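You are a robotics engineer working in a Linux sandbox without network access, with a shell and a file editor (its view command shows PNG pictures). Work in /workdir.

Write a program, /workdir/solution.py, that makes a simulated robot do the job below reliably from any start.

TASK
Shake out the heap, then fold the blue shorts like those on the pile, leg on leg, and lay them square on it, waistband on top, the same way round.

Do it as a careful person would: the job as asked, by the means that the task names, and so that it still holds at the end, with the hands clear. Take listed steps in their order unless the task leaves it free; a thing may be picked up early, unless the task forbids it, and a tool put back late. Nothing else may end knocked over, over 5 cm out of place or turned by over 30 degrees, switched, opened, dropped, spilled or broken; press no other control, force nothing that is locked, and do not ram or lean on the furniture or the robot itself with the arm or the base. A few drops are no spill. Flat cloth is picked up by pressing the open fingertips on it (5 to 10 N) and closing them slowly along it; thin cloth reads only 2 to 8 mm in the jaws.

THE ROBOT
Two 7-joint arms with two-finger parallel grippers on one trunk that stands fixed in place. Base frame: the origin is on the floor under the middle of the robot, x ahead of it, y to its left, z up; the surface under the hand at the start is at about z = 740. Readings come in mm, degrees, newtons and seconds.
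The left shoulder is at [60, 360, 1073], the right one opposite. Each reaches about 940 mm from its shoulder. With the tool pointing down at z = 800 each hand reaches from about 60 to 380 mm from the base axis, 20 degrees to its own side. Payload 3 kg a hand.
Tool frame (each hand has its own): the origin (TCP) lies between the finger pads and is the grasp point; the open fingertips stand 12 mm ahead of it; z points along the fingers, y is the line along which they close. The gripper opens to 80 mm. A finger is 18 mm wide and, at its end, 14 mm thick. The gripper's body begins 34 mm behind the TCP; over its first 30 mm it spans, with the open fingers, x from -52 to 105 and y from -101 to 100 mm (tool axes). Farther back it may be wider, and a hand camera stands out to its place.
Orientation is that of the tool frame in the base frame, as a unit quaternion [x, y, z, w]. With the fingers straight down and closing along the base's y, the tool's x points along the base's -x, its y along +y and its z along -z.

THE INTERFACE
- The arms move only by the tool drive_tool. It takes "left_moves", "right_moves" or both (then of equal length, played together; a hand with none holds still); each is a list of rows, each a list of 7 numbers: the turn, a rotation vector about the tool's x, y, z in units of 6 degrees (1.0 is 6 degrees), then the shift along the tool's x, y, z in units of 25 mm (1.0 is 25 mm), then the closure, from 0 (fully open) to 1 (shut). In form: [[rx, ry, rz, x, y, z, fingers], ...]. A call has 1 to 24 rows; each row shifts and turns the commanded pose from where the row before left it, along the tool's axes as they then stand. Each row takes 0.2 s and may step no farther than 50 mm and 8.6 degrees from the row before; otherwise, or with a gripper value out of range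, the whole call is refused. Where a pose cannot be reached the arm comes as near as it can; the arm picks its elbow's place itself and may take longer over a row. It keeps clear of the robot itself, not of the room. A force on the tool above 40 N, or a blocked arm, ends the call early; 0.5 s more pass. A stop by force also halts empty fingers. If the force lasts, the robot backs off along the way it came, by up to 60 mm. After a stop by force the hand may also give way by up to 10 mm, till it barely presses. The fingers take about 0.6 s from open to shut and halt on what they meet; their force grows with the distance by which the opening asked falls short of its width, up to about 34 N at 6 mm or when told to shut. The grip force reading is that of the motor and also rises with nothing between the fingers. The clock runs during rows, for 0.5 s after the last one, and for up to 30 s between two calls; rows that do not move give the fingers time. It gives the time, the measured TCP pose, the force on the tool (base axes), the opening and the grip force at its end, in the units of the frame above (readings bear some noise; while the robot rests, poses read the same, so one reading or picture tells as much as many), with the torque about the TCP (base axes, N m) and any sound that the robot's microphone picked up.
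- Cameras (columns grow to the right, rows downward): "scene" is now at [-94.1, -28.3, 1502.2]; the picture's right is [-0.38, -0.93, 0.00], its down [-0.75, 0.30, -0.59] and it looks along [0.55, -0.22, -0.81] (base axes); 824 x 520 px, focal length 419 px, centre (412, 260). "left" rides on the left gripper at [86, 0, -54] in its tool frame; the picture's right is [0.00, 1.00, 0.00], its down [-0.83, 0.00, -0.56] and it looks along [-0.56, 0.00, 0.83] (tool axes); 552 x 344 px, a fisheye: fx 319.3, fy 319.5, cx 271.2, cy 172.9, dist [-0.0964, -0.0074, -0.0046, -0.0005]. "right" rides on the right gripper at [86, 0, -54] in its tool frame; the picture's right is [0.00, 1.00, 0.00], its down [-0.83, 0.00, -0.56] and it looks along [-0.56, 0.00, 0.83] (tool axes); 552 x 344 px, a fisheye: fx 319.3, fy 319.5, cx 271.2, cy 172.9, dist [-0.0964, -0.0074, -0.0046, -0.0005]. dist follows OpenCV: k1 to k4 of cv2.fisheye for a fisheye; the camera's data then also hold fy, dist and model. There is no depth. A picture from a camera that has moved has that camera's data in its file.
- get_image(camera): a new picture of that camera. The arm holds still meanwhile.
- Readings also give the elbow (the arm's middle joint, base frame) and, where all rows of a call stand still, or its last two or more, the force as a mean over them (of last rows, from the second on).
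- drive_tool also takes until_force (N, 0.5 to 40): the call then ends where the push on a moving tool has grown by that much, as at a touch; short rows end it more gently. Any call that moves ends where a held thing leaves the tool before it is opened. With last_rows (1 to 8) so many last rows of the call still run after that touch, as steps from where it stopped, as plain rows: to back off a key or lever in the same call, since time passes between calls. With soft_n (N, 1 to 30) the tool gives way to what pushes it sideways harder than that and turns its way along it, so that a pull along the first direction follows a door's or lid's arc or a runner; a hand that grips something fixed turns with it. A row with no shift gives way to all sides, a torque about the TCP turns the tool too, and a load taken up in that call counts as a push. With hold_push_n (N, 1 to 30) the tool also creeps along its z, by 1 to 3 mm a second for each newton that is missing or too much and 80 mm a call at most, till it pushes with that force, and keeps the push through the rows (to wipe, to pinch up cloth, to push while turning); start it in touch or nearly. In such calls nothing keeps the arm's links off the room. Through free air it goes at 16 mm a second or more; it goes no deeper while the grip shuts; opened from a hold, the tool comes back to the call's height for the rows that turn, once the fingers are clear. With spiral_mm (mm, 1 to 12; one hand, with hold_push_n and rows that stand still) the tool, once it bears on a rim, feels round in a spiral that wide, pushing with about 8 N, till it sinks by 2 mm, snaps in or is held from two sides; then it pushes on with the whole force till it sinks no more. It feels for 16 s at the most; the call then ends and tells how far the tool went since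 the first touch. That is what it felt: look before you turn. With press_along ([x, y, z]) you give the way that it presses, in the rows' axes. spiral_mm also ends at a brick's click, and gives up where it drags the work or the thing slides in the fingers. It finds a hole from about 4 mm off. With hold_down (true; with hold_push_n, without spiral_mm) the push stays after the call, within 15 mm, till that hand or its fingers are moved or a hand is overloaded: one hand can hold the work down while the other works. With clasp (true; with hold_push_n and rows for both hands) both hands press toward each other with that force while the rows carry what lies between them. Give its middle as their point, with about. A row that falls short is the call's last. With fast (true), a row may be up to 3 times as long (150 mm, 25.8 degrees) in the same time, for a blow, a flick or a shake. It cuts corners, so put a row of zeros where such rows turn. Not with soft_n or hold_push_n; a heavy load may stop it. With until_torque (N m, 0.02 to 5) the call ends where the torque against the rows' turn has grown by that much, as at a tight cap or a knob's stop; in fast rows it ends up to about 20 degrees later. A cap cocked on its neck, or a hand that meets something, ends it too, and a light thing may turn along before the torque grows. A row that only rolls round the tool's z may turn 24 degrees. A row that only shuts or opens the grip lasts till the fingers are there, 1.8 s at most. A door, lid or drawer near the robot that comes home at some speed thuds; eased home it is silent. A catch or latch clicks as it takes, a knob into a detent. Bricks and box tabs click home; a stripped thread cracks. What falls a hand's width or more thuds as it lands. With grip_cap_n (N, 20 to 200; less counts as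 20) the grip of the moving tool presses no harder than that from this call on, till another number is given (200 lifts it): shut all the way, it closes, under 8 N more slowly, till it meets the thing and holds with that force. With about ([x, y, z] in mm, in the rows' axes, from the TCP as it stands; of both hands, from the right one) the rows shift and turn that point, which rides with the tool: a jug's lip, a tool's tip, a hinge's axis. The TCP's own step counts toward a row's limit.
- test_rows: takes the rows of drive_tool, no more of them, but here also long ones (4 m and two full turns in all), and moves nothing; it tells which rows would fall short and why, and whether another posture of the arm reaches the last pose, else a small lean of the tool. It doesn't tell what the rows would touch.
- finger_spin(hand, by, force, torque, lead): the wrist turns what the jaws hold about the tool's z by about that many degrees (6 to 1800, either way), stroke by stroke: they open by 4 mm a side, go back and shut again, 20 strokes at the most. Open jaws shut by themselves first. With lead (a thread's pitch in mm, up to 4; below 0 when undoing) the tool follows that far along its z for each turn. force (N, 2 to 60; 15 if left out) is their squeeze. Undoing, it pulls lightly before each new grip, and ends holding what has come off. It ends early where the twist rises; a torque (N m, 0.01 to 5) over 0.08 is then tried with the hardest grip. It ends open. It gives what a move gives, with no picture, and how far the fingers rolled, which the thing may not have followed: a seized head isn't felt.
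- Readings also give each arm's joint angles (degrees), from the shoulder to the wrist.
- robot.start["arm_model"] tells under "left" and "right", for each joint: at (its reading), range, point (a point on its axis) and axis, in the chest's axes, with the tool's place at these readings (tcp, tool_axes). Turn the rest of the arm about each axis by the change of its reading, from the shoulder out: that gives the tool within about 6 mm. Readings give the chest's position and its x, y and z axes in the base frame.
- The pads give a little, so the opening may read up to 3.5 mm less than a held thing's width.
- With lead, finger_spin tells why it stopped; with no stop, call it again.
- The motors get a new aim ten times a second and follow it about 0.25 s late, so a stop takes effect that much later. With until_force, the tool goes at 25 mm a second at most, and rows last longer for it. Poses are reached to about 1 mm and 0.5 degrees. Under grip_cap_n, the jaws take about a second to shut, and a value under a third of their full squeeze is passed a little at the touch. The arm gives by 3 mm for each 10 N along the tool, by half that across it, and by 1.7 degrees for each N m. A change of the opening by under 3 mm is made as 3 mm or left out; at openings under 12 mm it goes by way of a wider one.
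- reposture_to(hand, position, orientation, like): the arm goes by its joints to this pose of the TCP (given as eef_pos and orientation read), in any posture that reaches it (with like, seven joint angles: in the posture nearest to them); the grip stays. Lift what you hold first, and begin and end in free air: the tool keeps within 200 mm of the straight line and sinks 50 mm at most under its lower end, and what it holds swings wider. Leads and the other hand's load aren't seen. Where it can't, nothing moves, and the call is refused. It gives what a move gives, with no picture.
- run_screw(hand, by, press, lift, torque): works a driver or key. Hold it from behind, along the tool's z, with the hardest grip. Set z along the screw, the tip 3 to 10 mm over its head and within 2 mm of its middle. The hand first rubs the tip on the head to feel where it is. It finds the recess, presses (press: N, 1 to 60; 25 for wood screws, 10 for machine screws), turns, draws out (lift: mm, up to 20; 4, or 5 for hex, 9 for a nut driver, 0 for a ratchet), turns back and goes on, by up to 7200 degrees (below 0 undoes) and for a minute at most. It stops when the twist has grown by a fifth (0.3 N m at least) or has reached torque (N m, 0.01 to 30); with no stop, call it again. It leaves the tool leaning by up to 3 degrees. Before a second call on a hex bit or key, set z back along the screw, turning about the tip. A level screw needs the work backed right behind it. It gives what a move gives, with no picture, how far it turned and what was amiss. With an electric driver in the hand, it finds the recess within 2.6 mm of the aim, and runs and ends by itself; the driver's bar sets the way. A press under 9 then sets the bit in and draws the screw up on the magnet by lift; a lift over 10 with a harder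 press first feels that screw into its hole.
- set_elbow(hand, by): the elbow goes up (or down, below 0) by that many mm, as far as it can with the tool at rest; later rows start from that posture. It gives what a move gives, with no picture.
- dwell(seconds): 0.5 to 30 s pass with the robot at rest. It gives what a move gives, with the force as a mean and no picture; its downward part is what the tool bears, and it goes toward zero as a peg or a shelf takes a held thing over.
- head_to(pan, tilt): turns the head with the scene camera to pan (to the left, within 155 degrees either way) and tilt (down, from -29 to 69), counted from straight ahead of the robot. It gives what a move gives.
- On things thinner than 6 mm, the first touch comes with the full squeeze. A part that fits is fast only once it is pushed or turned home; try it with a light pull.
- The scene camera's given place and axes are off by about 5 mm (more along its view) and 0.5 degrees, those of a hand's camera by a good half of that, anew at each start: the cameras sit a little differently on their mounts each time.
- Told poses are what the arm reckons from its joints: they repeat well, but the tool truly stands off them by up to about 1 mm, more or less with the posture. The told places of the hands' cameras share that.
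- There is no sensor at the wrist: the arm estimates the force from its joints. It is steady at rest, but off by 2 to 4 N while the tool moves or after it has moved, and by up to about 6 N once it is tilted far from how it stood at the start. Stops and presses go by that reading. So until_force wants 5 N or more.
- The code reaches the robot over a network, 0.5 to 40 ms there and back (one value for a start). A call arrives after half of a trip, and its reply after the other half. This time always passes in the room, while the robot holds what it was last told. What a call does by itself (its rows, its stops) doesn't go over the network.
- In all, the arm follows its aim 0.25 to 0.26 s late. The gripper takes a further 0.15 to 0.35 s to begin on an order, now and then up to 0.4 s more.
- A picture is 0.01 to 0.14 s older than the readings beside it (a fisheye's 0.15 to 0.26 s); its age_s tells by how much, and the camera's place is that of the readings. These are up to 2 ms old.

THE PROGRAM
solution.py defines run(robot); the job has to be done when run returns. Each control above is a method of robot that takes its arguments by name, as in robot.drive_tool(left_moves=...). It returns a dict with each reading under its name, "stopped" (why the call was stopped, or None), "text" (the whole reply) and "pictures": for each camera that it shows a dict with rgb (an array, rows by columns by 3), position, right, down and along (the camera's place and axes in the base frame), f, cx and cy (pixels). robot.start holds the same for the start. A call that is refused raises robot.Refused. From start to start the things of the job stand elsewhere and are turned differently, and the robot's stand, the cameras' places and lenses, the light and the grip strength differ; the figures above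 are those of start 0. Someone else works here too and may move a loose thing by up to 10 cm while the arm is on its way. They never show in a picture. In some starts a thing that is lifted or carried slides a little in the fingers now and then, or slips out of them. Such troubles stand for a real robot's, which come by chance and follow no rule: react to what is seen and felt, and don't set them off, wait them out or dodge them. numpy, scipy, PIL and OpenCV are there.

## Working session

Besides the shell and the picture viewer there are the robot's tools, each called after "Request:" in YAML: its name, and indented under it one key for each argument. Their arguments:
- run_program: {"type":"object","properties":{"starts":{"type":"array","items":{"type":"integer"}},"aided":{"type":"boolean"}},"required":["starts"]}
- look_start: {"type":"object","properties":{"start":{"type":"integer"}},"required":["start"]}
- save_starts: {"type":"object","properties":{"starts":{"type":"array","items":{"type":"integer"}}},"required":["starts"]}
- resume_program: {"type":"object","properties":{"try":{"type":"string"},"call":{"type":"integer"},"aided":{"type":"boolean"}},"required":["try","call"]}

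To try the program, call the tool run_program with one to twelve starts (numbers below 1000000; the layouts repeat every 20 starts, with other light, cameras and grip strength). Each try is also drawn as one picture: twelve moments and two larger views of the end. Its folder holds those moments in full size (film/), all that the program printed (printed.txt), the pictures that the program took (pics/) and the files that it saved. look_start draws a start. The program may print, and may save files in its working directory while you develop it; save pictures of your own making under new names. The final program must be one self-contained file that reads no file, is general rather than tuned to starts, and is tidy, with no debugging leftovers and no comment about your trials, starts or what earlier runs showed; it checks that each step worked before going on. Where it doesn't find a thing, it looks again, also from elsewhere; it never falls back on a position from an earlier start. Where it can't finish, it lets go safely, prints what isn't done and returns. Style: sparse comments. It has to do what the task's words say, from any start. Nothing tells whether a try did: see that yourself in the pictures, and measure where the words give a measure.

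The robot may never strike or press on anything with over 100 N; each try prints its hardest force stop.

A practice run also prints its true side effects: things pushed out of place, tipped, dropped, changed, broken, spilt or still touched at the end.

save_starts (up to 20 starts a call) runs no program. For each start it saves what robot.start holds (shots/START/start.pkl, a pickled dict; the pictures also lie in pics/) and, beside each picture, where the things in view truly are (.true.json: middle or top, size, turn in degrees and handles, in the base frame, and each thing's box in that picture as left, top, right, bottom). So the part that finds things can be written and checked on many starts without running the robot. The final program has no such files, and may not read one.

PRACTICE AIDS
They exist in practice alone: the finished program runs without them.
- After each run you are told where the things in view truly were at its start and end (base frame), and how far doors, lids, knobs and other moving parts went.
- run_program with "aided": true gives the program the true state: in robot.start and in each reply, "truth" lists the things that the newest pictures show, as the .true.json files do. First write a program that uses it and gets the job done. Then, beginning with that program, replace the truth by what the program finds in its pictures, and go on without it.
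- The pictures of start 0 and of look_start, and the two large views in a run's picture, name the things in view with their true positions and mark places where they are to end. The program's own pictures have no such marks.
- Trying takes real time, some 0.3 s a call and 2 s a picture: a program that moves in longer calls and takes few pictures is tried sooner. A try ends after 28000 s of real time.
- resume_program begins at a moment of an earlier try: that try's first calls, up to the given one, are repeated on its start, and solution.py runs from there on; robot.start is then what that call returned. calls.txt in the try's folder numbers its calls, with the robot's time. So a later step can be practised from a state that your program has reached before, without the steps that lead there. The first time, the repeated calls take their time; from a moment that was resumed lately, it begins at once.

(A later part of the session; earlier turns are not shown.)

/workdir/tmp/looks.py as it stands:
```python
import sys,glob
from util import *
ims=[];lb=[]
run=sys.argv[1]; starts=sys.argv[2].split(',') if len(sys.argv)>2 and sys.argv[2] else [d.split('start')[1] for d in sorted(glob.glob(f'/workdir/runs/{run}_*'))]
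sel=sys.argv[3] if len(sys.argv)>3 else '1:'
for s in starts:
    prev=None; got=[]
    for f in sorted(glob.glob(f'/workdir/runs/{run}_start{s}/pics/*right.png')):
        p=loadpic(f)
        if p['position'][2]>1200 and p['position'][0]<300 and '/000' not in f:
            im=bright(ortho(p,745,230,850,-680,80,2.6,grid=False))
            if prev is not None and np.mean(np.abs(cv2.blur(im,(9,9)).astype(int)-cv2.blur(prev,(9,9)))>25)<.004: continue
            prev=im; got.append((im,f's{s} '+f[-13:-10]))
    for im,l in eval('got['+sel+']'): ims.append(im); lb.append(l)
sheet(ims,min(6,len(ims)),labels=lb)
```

```bash
cd /workdir/runs; cat > ../tmp/brief.py <<'EOF'
import sys,glob,re
run=sys.argv[1]
for d in sorted(glob.glob(f'/workdir/runs/{run}_*'),key=lambda d:int(d.split('start')[1])):
    out=[]
    for l in open(d+'/log.txt'):
        w=l.split()
        n=re.search(r' n=(\d+)',l); n=n and n[1]
        g=' '.join(re.findall(r'[LR]=\S+',l)); ws='/'.join(x for x in re.findall(r' w(\S+) F',l) if float(x)<20)
        if w[0]=='look': out.append(f'\n   #{n} '+re.sub(r'\s+',' ',l[5:l.index(' t=')]))
        elif w[0]=='pinch' and ws: out.append(f'p({ws})')
        elif w[0] in('trail','span'): out.append(f'{w[0]}{w[1]}({g})')
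        elif w[0]=='SETBACK': out.append(f'#{n} '+l[:l.index(' t=')])
        elif w[0]=='note' and 'as was asked' not in l: out.append(l.strip()[:150])
        elif w[0] in('end','lifted','laid'): out.append(f'{w[0]}#{n}({ws})')
    print(d.split('/')[-1],' '.join(out))
EOF
python3 ../tmp/brief.py 017; cd ../tmp; python3 looks.py 017
```

```text
017_start0 
   #3 None None  #9 SETBACK a move was stopped: stopped in row 2 (right hand): the held thing left the tool; the comma goal [462 -180 776] note t=11.2 ['stopped in row 2 (right hand): the held thing left the tool; the commanded pose is now the measured one'] 
   #12 None [256 151 -56 47 206 126 109 45 197 32 1 33]  p(11.6) trail204(R=w1+91) p(3.2) trail555(R=h0+14) p(3.0) p(3.0) p(2.5/3.2) span540(L=w1+92 R=h0+14) #52 SETBACK a move was stopped: stopped in row 4 (right hand): the force on the tool passed its limit  goal [805 -18 764] [805 -556 763] note t=98.4 ['stopped in row 4 (right hand): the force on the tool passed its limit at 55 N (the readings are from after the stop); the commanded pose 
   #55 None None  p(7.2) trail293(R=w1+144) p(7.0) trail567(R=h0+69) p(3.4) p(4.0/3.4) span540(L=h1+1 R=h0+68) #93 SETBACK a move was stopped: stopped in row 4 (right hand): the force on the tool passed its limit  goal [804 -21 760] [805 -559 765] note t=183.6 ['stopped in row 4 (right hand): the force on the tool passed its limit at 40 N (the readings are from after the stop); the commanded pos 
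   #96 None None  p(7.8) trail361(R=w0+161) p(4.4) trail570(R=h1+4) p(3.8) p(3.4/4.0) span540(L=w0+15 R=h1+2) #134 SETBACK a move was stopped: stopped in row 4 (right hand): the force on the tool passed its limit  goal [805 -16 763] [804 -560 763] note t=281.1 ['stopped in row 4 (right hand): the force on the tool passed its limit at 40 N (the readings are from after the stop); the commanded pos 
   #137 None None  p(5.5) trail389(R=w1+118) p(4.4) trail516(R=h0+42) p(4.4) p(4.2/4.4) span540(L=h1+13 R=h0+40) #175 SETBACK a move was stopped: stopped in row 4 (right hand): the force on the tool passed its limit  goal [804 -20 762] [806 -561 768] note t=373.9 ['stopped in row 4 (right hand): the force on the tool passed its limit at 49 N (the readings are from after the stop); the commanded pos 
   #178 None None  p(4.8) trail296(R=w0+147) p(4.4) trail453(R=h1+87) p(4.4) p(2.9/4.4) span505(L=w0+137 R=h1+87) #217 SETBACK a move was stopped: stopped in row 4 (right hand): the force on the tool passed its limit  goal [806 -41 772] [804 -546 766] note t=461.9 ['stopped in row 4 (right hand): the force on the tool passed its limit at 40 N (the readings are from after the stop); the commanded pos 
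   #220 None None  p(7.4) trail347(R=w1+129) p(3.2) trail577(R=h0+23) p(2.9) p(3.2/2.9) span540(L=w1+20 R=h0+23) #259 SETBACK a move was stopped: stopped in row 4 (right hand): the force on the tool passed its limit  goal [804 -21 762] [805 -560 762] note t=554.9 ['stopped in row 4 (right hand): the force on the tool passed its limit at 40 N (the readings are from after the stop); the commanded pos
017_start1 
   #3 None [254 151 32 45 125 76 76 0 128 164 159 5]  p(11.0) trail364(R=w1+119) p(3.2) trail580(R=h0+14) p(3.0) p(0.0/3.0) p(3.0) p(3.0/3.0) span540(L=h1+71 R=h0+14) #46 SETBACK a move was stopped: stopped in row 4 (right hand): the force on the tool passed its limit  goal [806 -18 762] [805 -562 764] note t=91.9 ['stopped in row 4 (right hand): the force on the tool passed its limit at 59 N (the readings are from after the stop); the commanded pose 
   #49 None None  p(5.5) trail225(R=w1+180) p(6.2) trail539(R=h0+31) p(3.5) p(3.8/3.5) span540(L=w1+14 R=h0+26) #88 SETBACK a move was stopped: stopped in row 4 (right hand): the force on the tool passed its limit  goal [805 -19 763] [805 -560 764] note t=186.6 ['stopped in row 4 (right hand): the force on the tool passed its limit at 40 N (the readings are from after the stop); the commanded pos 
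   #91 None None  #97 SETBACK a move was stopped: stopped in row 4 (right hand): the held thing left the tool; the comma goal [602 -158 757] note t=202.6 ['stopped in row 4 (right hand): the held thing left the tool; the commanded pose is now the measured one'] p(14.8) #98 SETBACK the cloth slipped from the right hand goal [602 -160 900]
017_start2 
   #3 None [258 151 36 46 126 75 74 1 131 169 167 3]  p(9.6) trail356(R=w1+127) p(3.6) trail576(R=h0+6) p(3.5) p(2.8/3.5) span540(L=h1+45 R=h0+6) #41 SETBACK a move was stopped: stopped in row 4 (right hand): the force on the tool passed its limit  goal [806 -18 764] [805 -558 761] note t=84.3 ['stopped in row 4 (right hand): the force on the tool passed its limit at 40 N (the readings are from after the stop); the commanded pose 
   #44 None None  p(7.4) trail334(R=w0+162) p(3.4) trail507(R=h1+10) p(3.0) p(3.6/3.0) span539(L=w0+18 R=h1+10) #85 SETBACK a move was stopped: stopped in row 4 (right hand): the force on the tool passed its limit  goal [805 -24 764] [805 -561 765] note t=178.1 ['stopped in row 4 (right hand): the force on the tool passed its limit at 52 N (the readings are from after the stop); the commanded pos 
   #88 None None  p(8.5) trail265(R=w1+73) p(2.6) trail598(R=h1+13) p(2.4) p(2.4) p(3.5/2.4) span540(L=h0+32 R=h1+11) #127 SETBACK a move was stopped: stopped in row 4 (right hand): the force on the tool passed its limit  goal [804 -21 763] [806 -557 764] note t=275.2 ['stopped in row 4 (right hand): the force on the tool passed its limit at 40 N (the readings are from after the stop); the commanded pos 
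   #130 None [335 219 60 171 241 3 1 2 342 457 368 172]  p(5.6) trail308(R=w1+165) p(8.3) trail593(R=h0+37) p(3.2) p(3.1/3.2) span540(L=h1+18 R=h0+34) #168 SETBACK a move was stopped: stopped in row 4 (right hand): the force on the tool passed its limit  goal [805 -19 762] [806 -561 763] note t=376.3 ['stopped in row 4 (right hand): the force on the tool passed its limit at 40 N (the readings are from after the stop); the commanded pos 
   #171 None None  p(3.8) trail304(R=w0+149) p(4.6) trail572(R=h1+10) p(3.5) p(3.5) p(3.5/3.5) span540(L=h0+21 R=h1+11) #211 SETBACK a move was stopped: stopped in row 4 (right hand): the force on the tool passed its limit  goal [806 -20 764] [805 -560 764] note t=476.1 ['stopped in row 4 (right hand): the force on the tool passed its limit at 40 N (the readings are from after the stop); the commanded pos 
   #214 None None  p(5.4) trail335(R=w1+160) p(3.2) trail570(R=h0+13) #240 SETBACK the left hand fell short goal [335 -171 851] note t=535.9 ['left hand out of reach, approached as far as the arm can: row 5 (row 5: the arm would meet the other arm; short by 19.0 mm and 9.0 degr 
   #245 None None  p(5.3) trail352(R=h0+85) p(3.2) trail560(R=h1+4) p(3.2) p(3.8/3.2) span540(L=w0+30 R=h1+4) #284 SETBACK a move was stopped: stopped in row 4 (right hand): the force on the tool passed its limit  goal [805 -21 763] [805 -562 764] note t=622.0 ['stopped in row 4 (right hand): the force on the tool passed its limit at 40 N (the readings are from after the stop); the commanded pos
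017_start3 
   #3 None None  p(10.1) trail195(R=w1+108) p(2.5) trail543(R=h0+16) p(2.5) p(2.5/2.5) span540(L=w1+22 R=h0+17) #41 SETBACK a move was stopped: stopped in row 4 (right hand): the force on the tool passed its limit  goal [805 -20 764] [805 -561 763] note t=85.0 ['stopped in row 4 (right hand): the force on the tool passed its limit at 40 N (the readings are from after the stop); the commanded pose 
   #44 None None  p(3.6) trail309(R=w1+212) p(3.6) trail586(R=h0+16) p(3.4) p(3.4) p(3.8/3.4) span540(L=w1+14 R=h0+16) #84 SETBACK a move was stopped: stopped in row 4 (right hand): the force on the tool passed its limit  goal [804 -20 762] [805 -562 764] note t=177.1 ['stopped in row 4 (right hand): the force on the tool passed its limit at 40 N (the readings are from after the stop); the commanded pos 
   #87 None None  p(8.0) trail272(R=w1+211) p(7.6) trail412(R=w0+128) p(2.9) trail568(R=h1+7) p(2.9) p(3.4/2.9) span540(L=w0+14 R=h1+8) #139 SETBACK a move was stopped: stopped in row 4 (right hand): the force on the tool passed its limit  goal [805 -21 762] [806 -558 765] note t=298.2 ['stopped in row 4 (right hand): the force on the tool passed its limit at 46 N (the readings are from after the stop); the commanded pos 
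   #142 None None  p(9.9) trail242(R=w1+139) p(4.6) trail587(R=h1+51) p(4.2) p(4.2) p(3.6/4.4) span540(L=h0+8 R=h1+54) #181 SETBACK a move was stopped: stopped in row 4 (right hand): the force on the tool passed its limit  goal [806 -21 765] [805 -561 764] note t=390.4 ['stopped in row 4 (right hand): the force on the tool passed its limit at 40 N (the readings are from after the stop); the commanded pos 
   #184 None None  p(5.9) trail345(R=w1+150) p(3.4) trail597(R=h0+4) p(3.4) p(3.1/3.4) span540(L=h1+62 R=h0+4) #223 SETBACK a move was stopped: stopped in row 4 (right hand): the force on the tool passed its limit  goal [806 -21 765] [804 -561 761] note t=488.0 ['stopped in row 4 (right hand): the force on the tool passed its limit at 48 N (the readings are from after the stop); the commanded pos 
   #226 None None  p(4.2) trail318(R=w0+166) p(6.5) trail490(R=h1+21) p(4.4) p(3.4/4.4) span541(L=w0+17 R=h1+24) #265 SETBACK a move was stopped: stopped in row 4 (right hand): the force on the tool passed its limit  goal [804 -18 762] [805 -561 762] note t=581.1 ['stopped in row 4 (right hand): the force on the tool passed its limit at 40 N (the readings are from after the stop); the commanded pos 
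   #268 None None  p(7.6) trail267(R=w1+123) p(4.0) trail615(R=h1+3) p(3.8) p(4.4/3.8) span540(L=h0+4 R=h1+3) #307 SETBACK a move was stopped: stopped in row 4 (right hand): the force on the tool passed its limit  goal [805 -20 764] [805 -562 763] note t=682.1 ['stopped in row 4 (right hand): the force on the tool passed its limit at 40 N (the readings are from after the stop); the commanded pos
017_start4 
   #3 None None  p(12.5) trail234(R=w1+170) p(2.9) trail538(R=h0+18) p(2.9) p(3.2/2.9) span540(L=w1+12 R=h0+20) #42 SETBACK a move was stopped: stopped in row 4 (right hand): the force on the tool passed its limit  goal [805 -22 762] [806 -556 765] note t=82.2 ['stopped in row 4 (right hand): the force on the tool passed its limit at 57 N (the readings are from after the stop); the commanded pose 
   #45 None [330 274 60 141 291 3 1 2 295 276 227 170]  p(8.4) trail400(R=w0+128) p(3.5) trail510(R=h1+96) p(3.5) p(3.5/3.5) span536(L=h0+102 R=h1+91) #84 SETBACK a move was stopped: stopped in row 4 (right hand): the force on the tool passed its limit  goal [806 -21 764] [805 -560 768] note t=164.0 ['stopped in row 4 (right hand): the force on the tool passed its limit at 40 N (the readings are from after the stop); the commanded pos 
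   #87 None None  p(7.5) trail357(R=w1+176) p(3.8) trail515(R=h0+30) p(3.8) p(5.8/3.8) span540(L=h1+85 R=h0+20) #125 SETBACK a move was stopped: stopped in row 4 (right hand): the force on the tool passed its limit  goal [805 -20 763] [804 -562 762] note t=255.7 ['stopped in row 4 (right hand): the force on the tool passed its limit at 40 N (the readings are from after the stop); the commanded pos 
   #128 None None  p(6.7) trail291(R=w1+163) p(3.5) trail508(R=h0+21) p(3.5) p(2.9/3.5) span540(L=h1+89 R=h0+20) #166 SETBACK a move was stopped: stopped in row 4 (right hand): the force on the tool passed its limit  goal [805 -15 764] [805 -562 762] note t=341.9 ['stopped in row 4 (right hand): the force on the tool passed its limit at 46 N (the readings are from after the stop); the commanded pos 
   #169 None None  p(7.5) trail331(R=w1+174) p(2.9) trail566(R=h0+27) p(2.9) p(7.8/2.9) span540(L=h1+75 R=h0+28) #209 SETBACK a move was stopped: stopped in row 4 (right hand): the force on the tool passed its limit  goal [805 -21 763] [807 -557 764] note t=435.6 ['stopped in row 4 (right hand): the force on the tool passed its limit at 40 N (the readings are from after the stop); the commanded pos 
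   #212 None None  p(4.1) trail338(R=w0+168) p(3.8) trail590(R=h1+18) p(3.5) p(3.5) p(4.1/3.5) span540(L=h0+6 R=h1+18) #253 SETBACK a move was stopped: stopped in row 4 (right hand): the force on the tool passed its limit  goal [804 -22 762] [806 -561 764] note t=533.5 ['stopped in row 4 (right hand): the force on the tool passed its limit at 40 N (the readings are from after the stop); the commanded pos 
   #256 None None  p(7.8) trail345(R=w0+176) p(3.2) trail525(R=h1+14) p(2.9) p(2.9) p(3.5/2.9) span540(L=h0+4 R=h1+12) #297 SETBACK a move was stopped: stopped in row 4 (right hand): the force on the tool passed its limit  goal [805 -18 764] [805 -560 764] note t=643.7 ['stopped in row 4 (right hand): the force on the tool passed its limit at 47 N (the readings are from after the stop); the commanded pos
017_start5 
   #3 None None  #10 SETBACK a move was stopped: stopped in row 2 (right hand): the held thing left the tool; the comma goal [478 -206 784] note t=11.8 ['stopped in row 2 (right hand): the held thing left the tool; the commanded pose is now the measured one'] 
   #13 None None  #20 SETBACK a move was stopped: stopped in row 2 (right hand): the held thing left the tool; the comma goal [476 -190 784] note t=25.4 ['stopped in row 2 (right hand): the held thing left the tool; the commanded pose is now the measured one'] 
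   #23 None None  p(12.9) trail125(R=w1+170) p(3.0) trail435(R=h1+120) p(4.2) trail483(R=h0+25) p(3.9) p(3.0/3.9) span540(L=w1+17 R=h0+35) #75 SETBACK a move was stopped: stopped in row 4 (right hand): the force on the tool passed its limit  goal [804 -22 763] [806 -558 765] note t=137.1 ['stopped in row 4 (right hand): the force on the tool passed its limit at 56 N (the readings are from after the stop); the commanded pos #76 SETBACK a move was stopped: stopped in row 1 (right hand): the force on the tool passed its limit  goal [790 -22 764] [786 -560 764] note t=137.6 ['stopped in row 1 (right hand): the force on the tool passed its limit at 40 N (the readings are from after the stop); the commanded pos
017_start7 
   #3 None None  p(8.6) trail240(R=w1+108) p(3.6) trail527(R=h0+42) p(3.6) p(3.2/3.6) span540(L=h1+115 R=h0+40) #41 SETBACK a move was stopped: stopped in row 4 (right hand): the force on the tool passed its limit  goal [807 -19 770] [805 -562 767] note t=83.6 ['stopped in row 4 (right hand): the force on the tool passed its limit at 60 N (the readings are from after the stop); the commanded pose 
   #44 None None  #50 SETBACK a move was stopped: stopped in row 4 (right hand): the held thing left the tool; the comma goal [674 -164 757] note t=101.9 ['stopped in row 4 (right hand): the held thing left the tool; the commanded pose is now the measured one'] p(15.1) 
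   #55 None [270 151 -16 68 267 231 93 182 190 3 1 2]  p(6.8) trail317(R=w1+183) p(4.7) trail520(R=h0+23) p(4.3) p(2.2/4.3) span540(L=w1+21 R=h0+24) #93 SETBACK a move was stopped: stopped in row 4 (right hand): the force on the tool passed its limit  goal [805 -18 762] [805 -557 764] note t=192.6 ['stopped in row 4 (right hand): the force on the tool passed its limit at 53 N (the readings are from after the stop); the commanded pos 
   #96 None None  #102 SETBACK a move was stopped: stopped in row 3 (right hand): the held thing left the tool; the comma goal [617 -167 758] note t=209.2 ['stopped in row 3 (right hand): the held thing left the tool; the commanded pose is now the measured one'] #103 SETBACK the cloth slipped from the right hand goal [617 -166 900]
017_start8 
   #3 None None  p(9.9) trail219(R=w1+192) p(4.1) trail452(R=h0+28) p(3.1) p(4.8/3.1) span540(L=w1+8 R=h0+72) #42 SETBACK a move was stopped: stopped in row 4 (right hand): the force on the tool passed its limit  goal [806 -20 764] [805 -563 763] note t=79.9 ['stopped in row 4 (right hand): the force on the tool passed its limit at 40 N (the readings are from after the stop); the commanded pose 
   #45 None None  p(6.8) trail380(R=w0+114) p(3.7) trail551(R=h1+28) p(3.4) p(3.1/3.4) span540(L=h0+8 R=h1+28) #83 SETBACK a move was stopped: stopped in row 4 (right hand): the force on the tool passed its limit  goal [805 -19 763] [805 -560 762] note t=168.4 ['stopped in row 4 (right hand): the force on the tool passed its limit at 48 N (the readings are from after the stop); the commanded pos 
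   #86 None None  p(8.2) trail302(R=w0+186) p(4.1) trail612(R=h1+2) p(3.1) p(3.4/3.1) span540(L=h0+4 R=h1+2) #124 SETBACK a move was stopped: stopped in row 4 (right hand): the force on the tool passed its limit  goal [806 -19 764] [806 -563 763] note t=258.6 ['stopped in row 4 (right hand): the force on the tool passed its limit at 40 N (the readings are from after the stop); the commanded pos 
   #127 None None  p(12.6) trail274(R=w0+180) p(3.7) trail533(R=h1+91) p(3.7) p(4.8/3.7) span540(L=h0+3 R=h1+97) #165 SETBACK a move was stopped: stopped in row 4 (right hand): the force on the tool passed its limit  goal [805 -18 764] [806 -562 763] note t=352.4 ['stopped in row 4 (right hand): the force on the tool passed its limit at 40 N (the readings are from after the stop); the commanded pos 
   #168 None None  p(7.1) trail298(R=w1+172) p(5.1) trail519(R=h0+14) p(4.1) p(3.1/4.1) span540(L=h1+40 R=h0+15) #206 SETBACK a move was stopped: stopped in row 4 (right hand): the force on the tool passed its limit  goal [804 -20 763] [803 -561 760] note t=440.5 ['stopped in row 4 (right hand): the force on the tool passed its limit at 40 N (the readings are from after the stop); the commanded pos 
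   #209 None None  p(7.1) trail188(R=w0+125) p(2.7) trail558(R=w1+16) p(2.0) p(2.0) p(4.4/2.0) span540(L=h0+5 R=w1+16) #248 SETBACK a move was stopped: stopped in row 4 (right hand): the force on the tool passed its limit  goal [806 -21 764] [805 -561 762] note t=526.4 ['stopped in row 4 (right hand): the force on the tool passed its limit at 40 N (the readings are from after the stop); the commanded pos 
   #251 None None  p(6.8) trail395(R=w1+176) p(3.1) trail575(R=h0+29) p(3.1) p(3.1) p(4.1/3.1) span540(L=h1+9 R=h0+29) #290 SETBACK a move was stopped: stopped in row 4 (right hand): the force on the tool passed its limit  goal [804 -20 763] [804 -561 763] note t=620.0 ['stopped in row 4 (right hand): the force on the tool passed its limit at 40 N (the readings are from after the stop); the commanded pos
017_start10 
   #3 None None  #9 SETBACK a move was stopped: stopped in row 2 (right hand): the held thing left the tool; the comma goal [468 -182 778] note t=11.2 ['stopped in row 2 (right hand): the held thing left the tool; the commanded pose is now the measured one'] 
   #12 None [259 152 -59 49 209 130 110 47 157 12 10 2]  #18 SETBACK a move was stopped: stopped in row 2 (right hand): the held thing left the tool; the comma goal [464 -176 776] note t=23.8 ['stopped in row 2 (right hand): the held thing left the tool; the commanded pose is now the measured one'] 
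   #21 None [255 152 -59 48 208 130 110 47 157 11 9 2]  #27 SETBACK a move was stopped: stopped in row 2 (right hand): the held thing left the tool; the comma goal [459 -168 777] note t=36.2 ['stopped in row 2 (right hand): the held thing left the tool; the commanded pose is now the measured one'] 
   #30 None [254 152 -58 49 209 131 109 51 159 11 9 2]  #36 SETBACK a move was stopped: stopped in row 3 (right hand): the held thing left the tool; the comma goal [468 -178 774] note t=49.6 ['stopped in row 3 (right hand): the held thing left the tool; the commanded pose is now the measured one'] 
   #39 None None  p(15.6) trail58(R=w1+84) 
   #58 None None  #64 SETBACK a move was stopped: stopped in row 3 (right hand): the held thing left the tool; the comma goal [796 -516 771] note t=96.5 ['stopped in row 3 (right hand): the held thing left the tool; the commanded pose is now the measured one'] #65 SETBACK the cloth slipped from the right hand goal [797 -518 900] note t=97.8 ['stopped in row 3 (right hand): the held thing left the tool; the commanded pose is now the measured one']
017_start13 
   #3 None None  p(11.5) trail262(R=w1+104) p(3.6) trail565(R=h0+30) p(3.6) p(3.6) p(3.6/3.6) span540(L=h1+8 R=h0+28) #42 SETBACK a move was stopped: stopped in row 4 (right hand): the force on the tool passed its limit  goal [805 -22 764] [806 -560 765] note t=83.0 ['stopped in row 4 (right hand): the force on the tool passed its limit at 40 N (the readings are from after the stop); the commanded pose 
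   #45 None None  p(5.7) trail321(R=w0+166) p(3.9) trail524(R=h1+75) p(3.6) p(2.9/3.6) span540(L=h0+23 R=h1+68) #83 SETBACK a move was stopped: stopped in row 4 (right hand): the force on the tool passed its limit  goal [804 -16 763] [806 -559 764] note t=172.9 ['stopped in row 4 (right hand): the force on the tool passed its limit at 40 N (the readings are from after the stop); the commanded pos 
   #86 None None  p(7.6) trail338(R=w1+176) p(3.6) trail597(R=h0+2) p(3.5) p(3.4/3.5) span540(L=w1+9 R=h0+2) #125 SETBACK a move was stopped: stopped in row 4 (right hand): the force on the tool passed its limit  goal [804 -22 762] [806 -560 764] note t=265.5 ['stopped in row 4 (right hand): the force on the tool passed its limit at 40 N (the readings are from after the stop); the commanded pos 
   #128 None None  p(7.4) trail331(R=w0+128) p(4.5) trail579(R=h0+8) p(3.6) p(4.3/3.6) span540(L=h1+8 R=h0+9) #166 SETBACK a move was stopped: stopped in row 4 (right hand): the force on the tool passed its limit  goal [804 -22 762] [806 -561 765] note t=361.0 ['stopped in row 4 (right hand): the force on the tool passed its limit at 40 N (the readings are from after the stop); the commanded pos 
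   #169 None None  p(7.8) trail336(R=w1+180) p(4.1) trail570(R=h0+14) p(4.1) p(4.1) p(3.8/4.1) span540(L=w1+15 R=h0+14) #209 SETBACK a move was stopped: stopped in row 4 (right hand): the force on the tool passed its limit  goal [804 -23 763] [805 -559 763] note t=462.0 ['stopped in row 4 (right hand): the force on the tool passed its limit at 40 N (the readings are from after the stop); the commanded pos 
   #212 None None  #218 SETBACK a move was stopped: stopped in row 4 (right hand): the held thing left the tool; the comma goal [624 -130 757] note t=479.6 ['stopped in row 4 (right hand): the held thing left the tool; the commanded pose is now the measured one'] p(16.0) #219 SETBACK the cloth slipped from the right hand goal [625 -130 900]
017_start14 
   #3 None None  trail114(R=w1+179) p(2.9) trail432(R=h1+119) p(4.3) trail503(R=h0+21) p(2.6) p(4.3/2.6) span532(L=h1+32 R=h0+51) #54 SETBACK a move was stopped: stopped in row 4 (right hand): the force on the tool passed its limit  goal [805 -24 763] [804 -556 763] note t=103.3 ['stopped in row 4 (right hand): the force on the tool passed its limit at 40 N (the readings are from after the stop); the commanded pos 
   #57 None None  p(7.9) trail330(R=w0+170) p(3.6) trail579(R=h1+6) p(3.1) p(5.3/3.1) span540(L=h0+96 R=h1+7) #96 SETBACK a move was stopped: stopped in row 4 (right hand): the force on the tool passed its limit  goal [807 -20 765] [805 -560 764] note t=194.2 ['stopped in row 4 (right hand): the force on the tool passed its limit at 40 N (the readings are from after the stop); the commanded pos 
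   #99 None None  p(6.0) trail227(R=w0+168) p(6.2) trail525(R=h1+145) p(2.6) p(2.6) p(3.6/2.6) span540(L=h0+4 R=h1+148) #139 SETBACK a move was stopped: stopped in row 4 (right hand): the force on the tool passed its limit  goal [805 -22 763] [804 -557 763] note t=288.5 ['stopped in row 4 (right hand): the force on the tool passed its limit at 44 N (the readings are from after the stop); the commanded pos 
   #142 None None  p(12.0) trail308(R=w1+157) p(2.6) trail597(R=h0+9) p(2.4) p(4.1/2.6) span540(L=h1+142 R=h0+9) #180 SETBACK a move was stopped: stopped in row 4 (right hand): the force on the tool passed its limit  goal [806 -18 764] [806 -559 763] note t=374.8 ['stopped in row 4 (right hand): the force on the tool passed its limit at 40 N (the readings are from after the stop); the commanded pos 
   #183 None None  p(9.6) trail330(R=w1+159) p(4.1) trail587(R=h0+7) p(3.6) p(3.6) p(7.7/3.8) span540(L=h1+111 R=h0+6) #219 SETBACK the left hand fell short goal [185 -20 1110] [185 -560 1110] note t=456.4 ['left hand out of reach, approached as far as the arm can: row 1 (row 1: the arm would meet the other arm; short by 23.0 mm and 0.0 degr #221 SETBACK the left hand fell short goal [560 -30 830] [560 -570 830] note t=457.9 ['left hand out of reach, approached as far as the arm can: row 1 (row 1: the arm would meet the other arm; short by 33.0 mm and 0.0 degr
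017_start18 
   #3 None None  p(10.5) trail271(R=w1+108) p(4.5) trail600(R=h0+38) p(4.2) p(3.1/4.2) span540(L=h1+6 R=h0+39) #43 SETBACK a move was stopped: stopped in row 4 (right hand): the force on the tool passed its limit  goal [806 -20 765] [805 -560 763] note t=88.8 ['stopped in row 4 (right hand): the force on the tool passed its limit at 40 N (the readings are from after the stop); the commanded pose 
   #46 None None  p(11.5) trail364(R=w0+166) p(3.8) trail575(R=h1+9) p(3.1) p(3.8/3.1) span540(L=w0+5 R=h1+9) #85 SETBACK a move was stopped: stopped in row 4 (right hand): the force on the tool passed its limit  goal [804 -20 762] [806 -559 765] note t=182.2 ['stopped in row 4 (right hand): the force on the tool passed its limit at 40 N (the readings are from after the stop); the commanded pos 
   #88 None None  p(7.3) trail382(R=w1+154) p(2.4) #109 SETBACK the cloth slipped from the right hand goal [430 -280 1470] note t=240.2 ['stopped in row 9 (right hand): the held thing left the tool; the commanded pose is now the measured one'] 
   #112 None None  p(7.3) trail267(R=h0+192) p(9.4) trail572(R=h1+17) p(3.5) p(4.5/3.5) span540(L=w0+12 R=h1+16) #150 SETBACK a move was stopped: stopped in row 4 (right hand): the force on the tool passed its limit  goal [805 -17 764] [806 -558 763] note t=318.3 ['stopped in row 4 (right hand): the force on the tool passed its limit at 55 N (the readings are from after the stop); the commanded pos #152 SETBACK the right hand fell short goal [390 230 1130] [320 -300 1250]
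```

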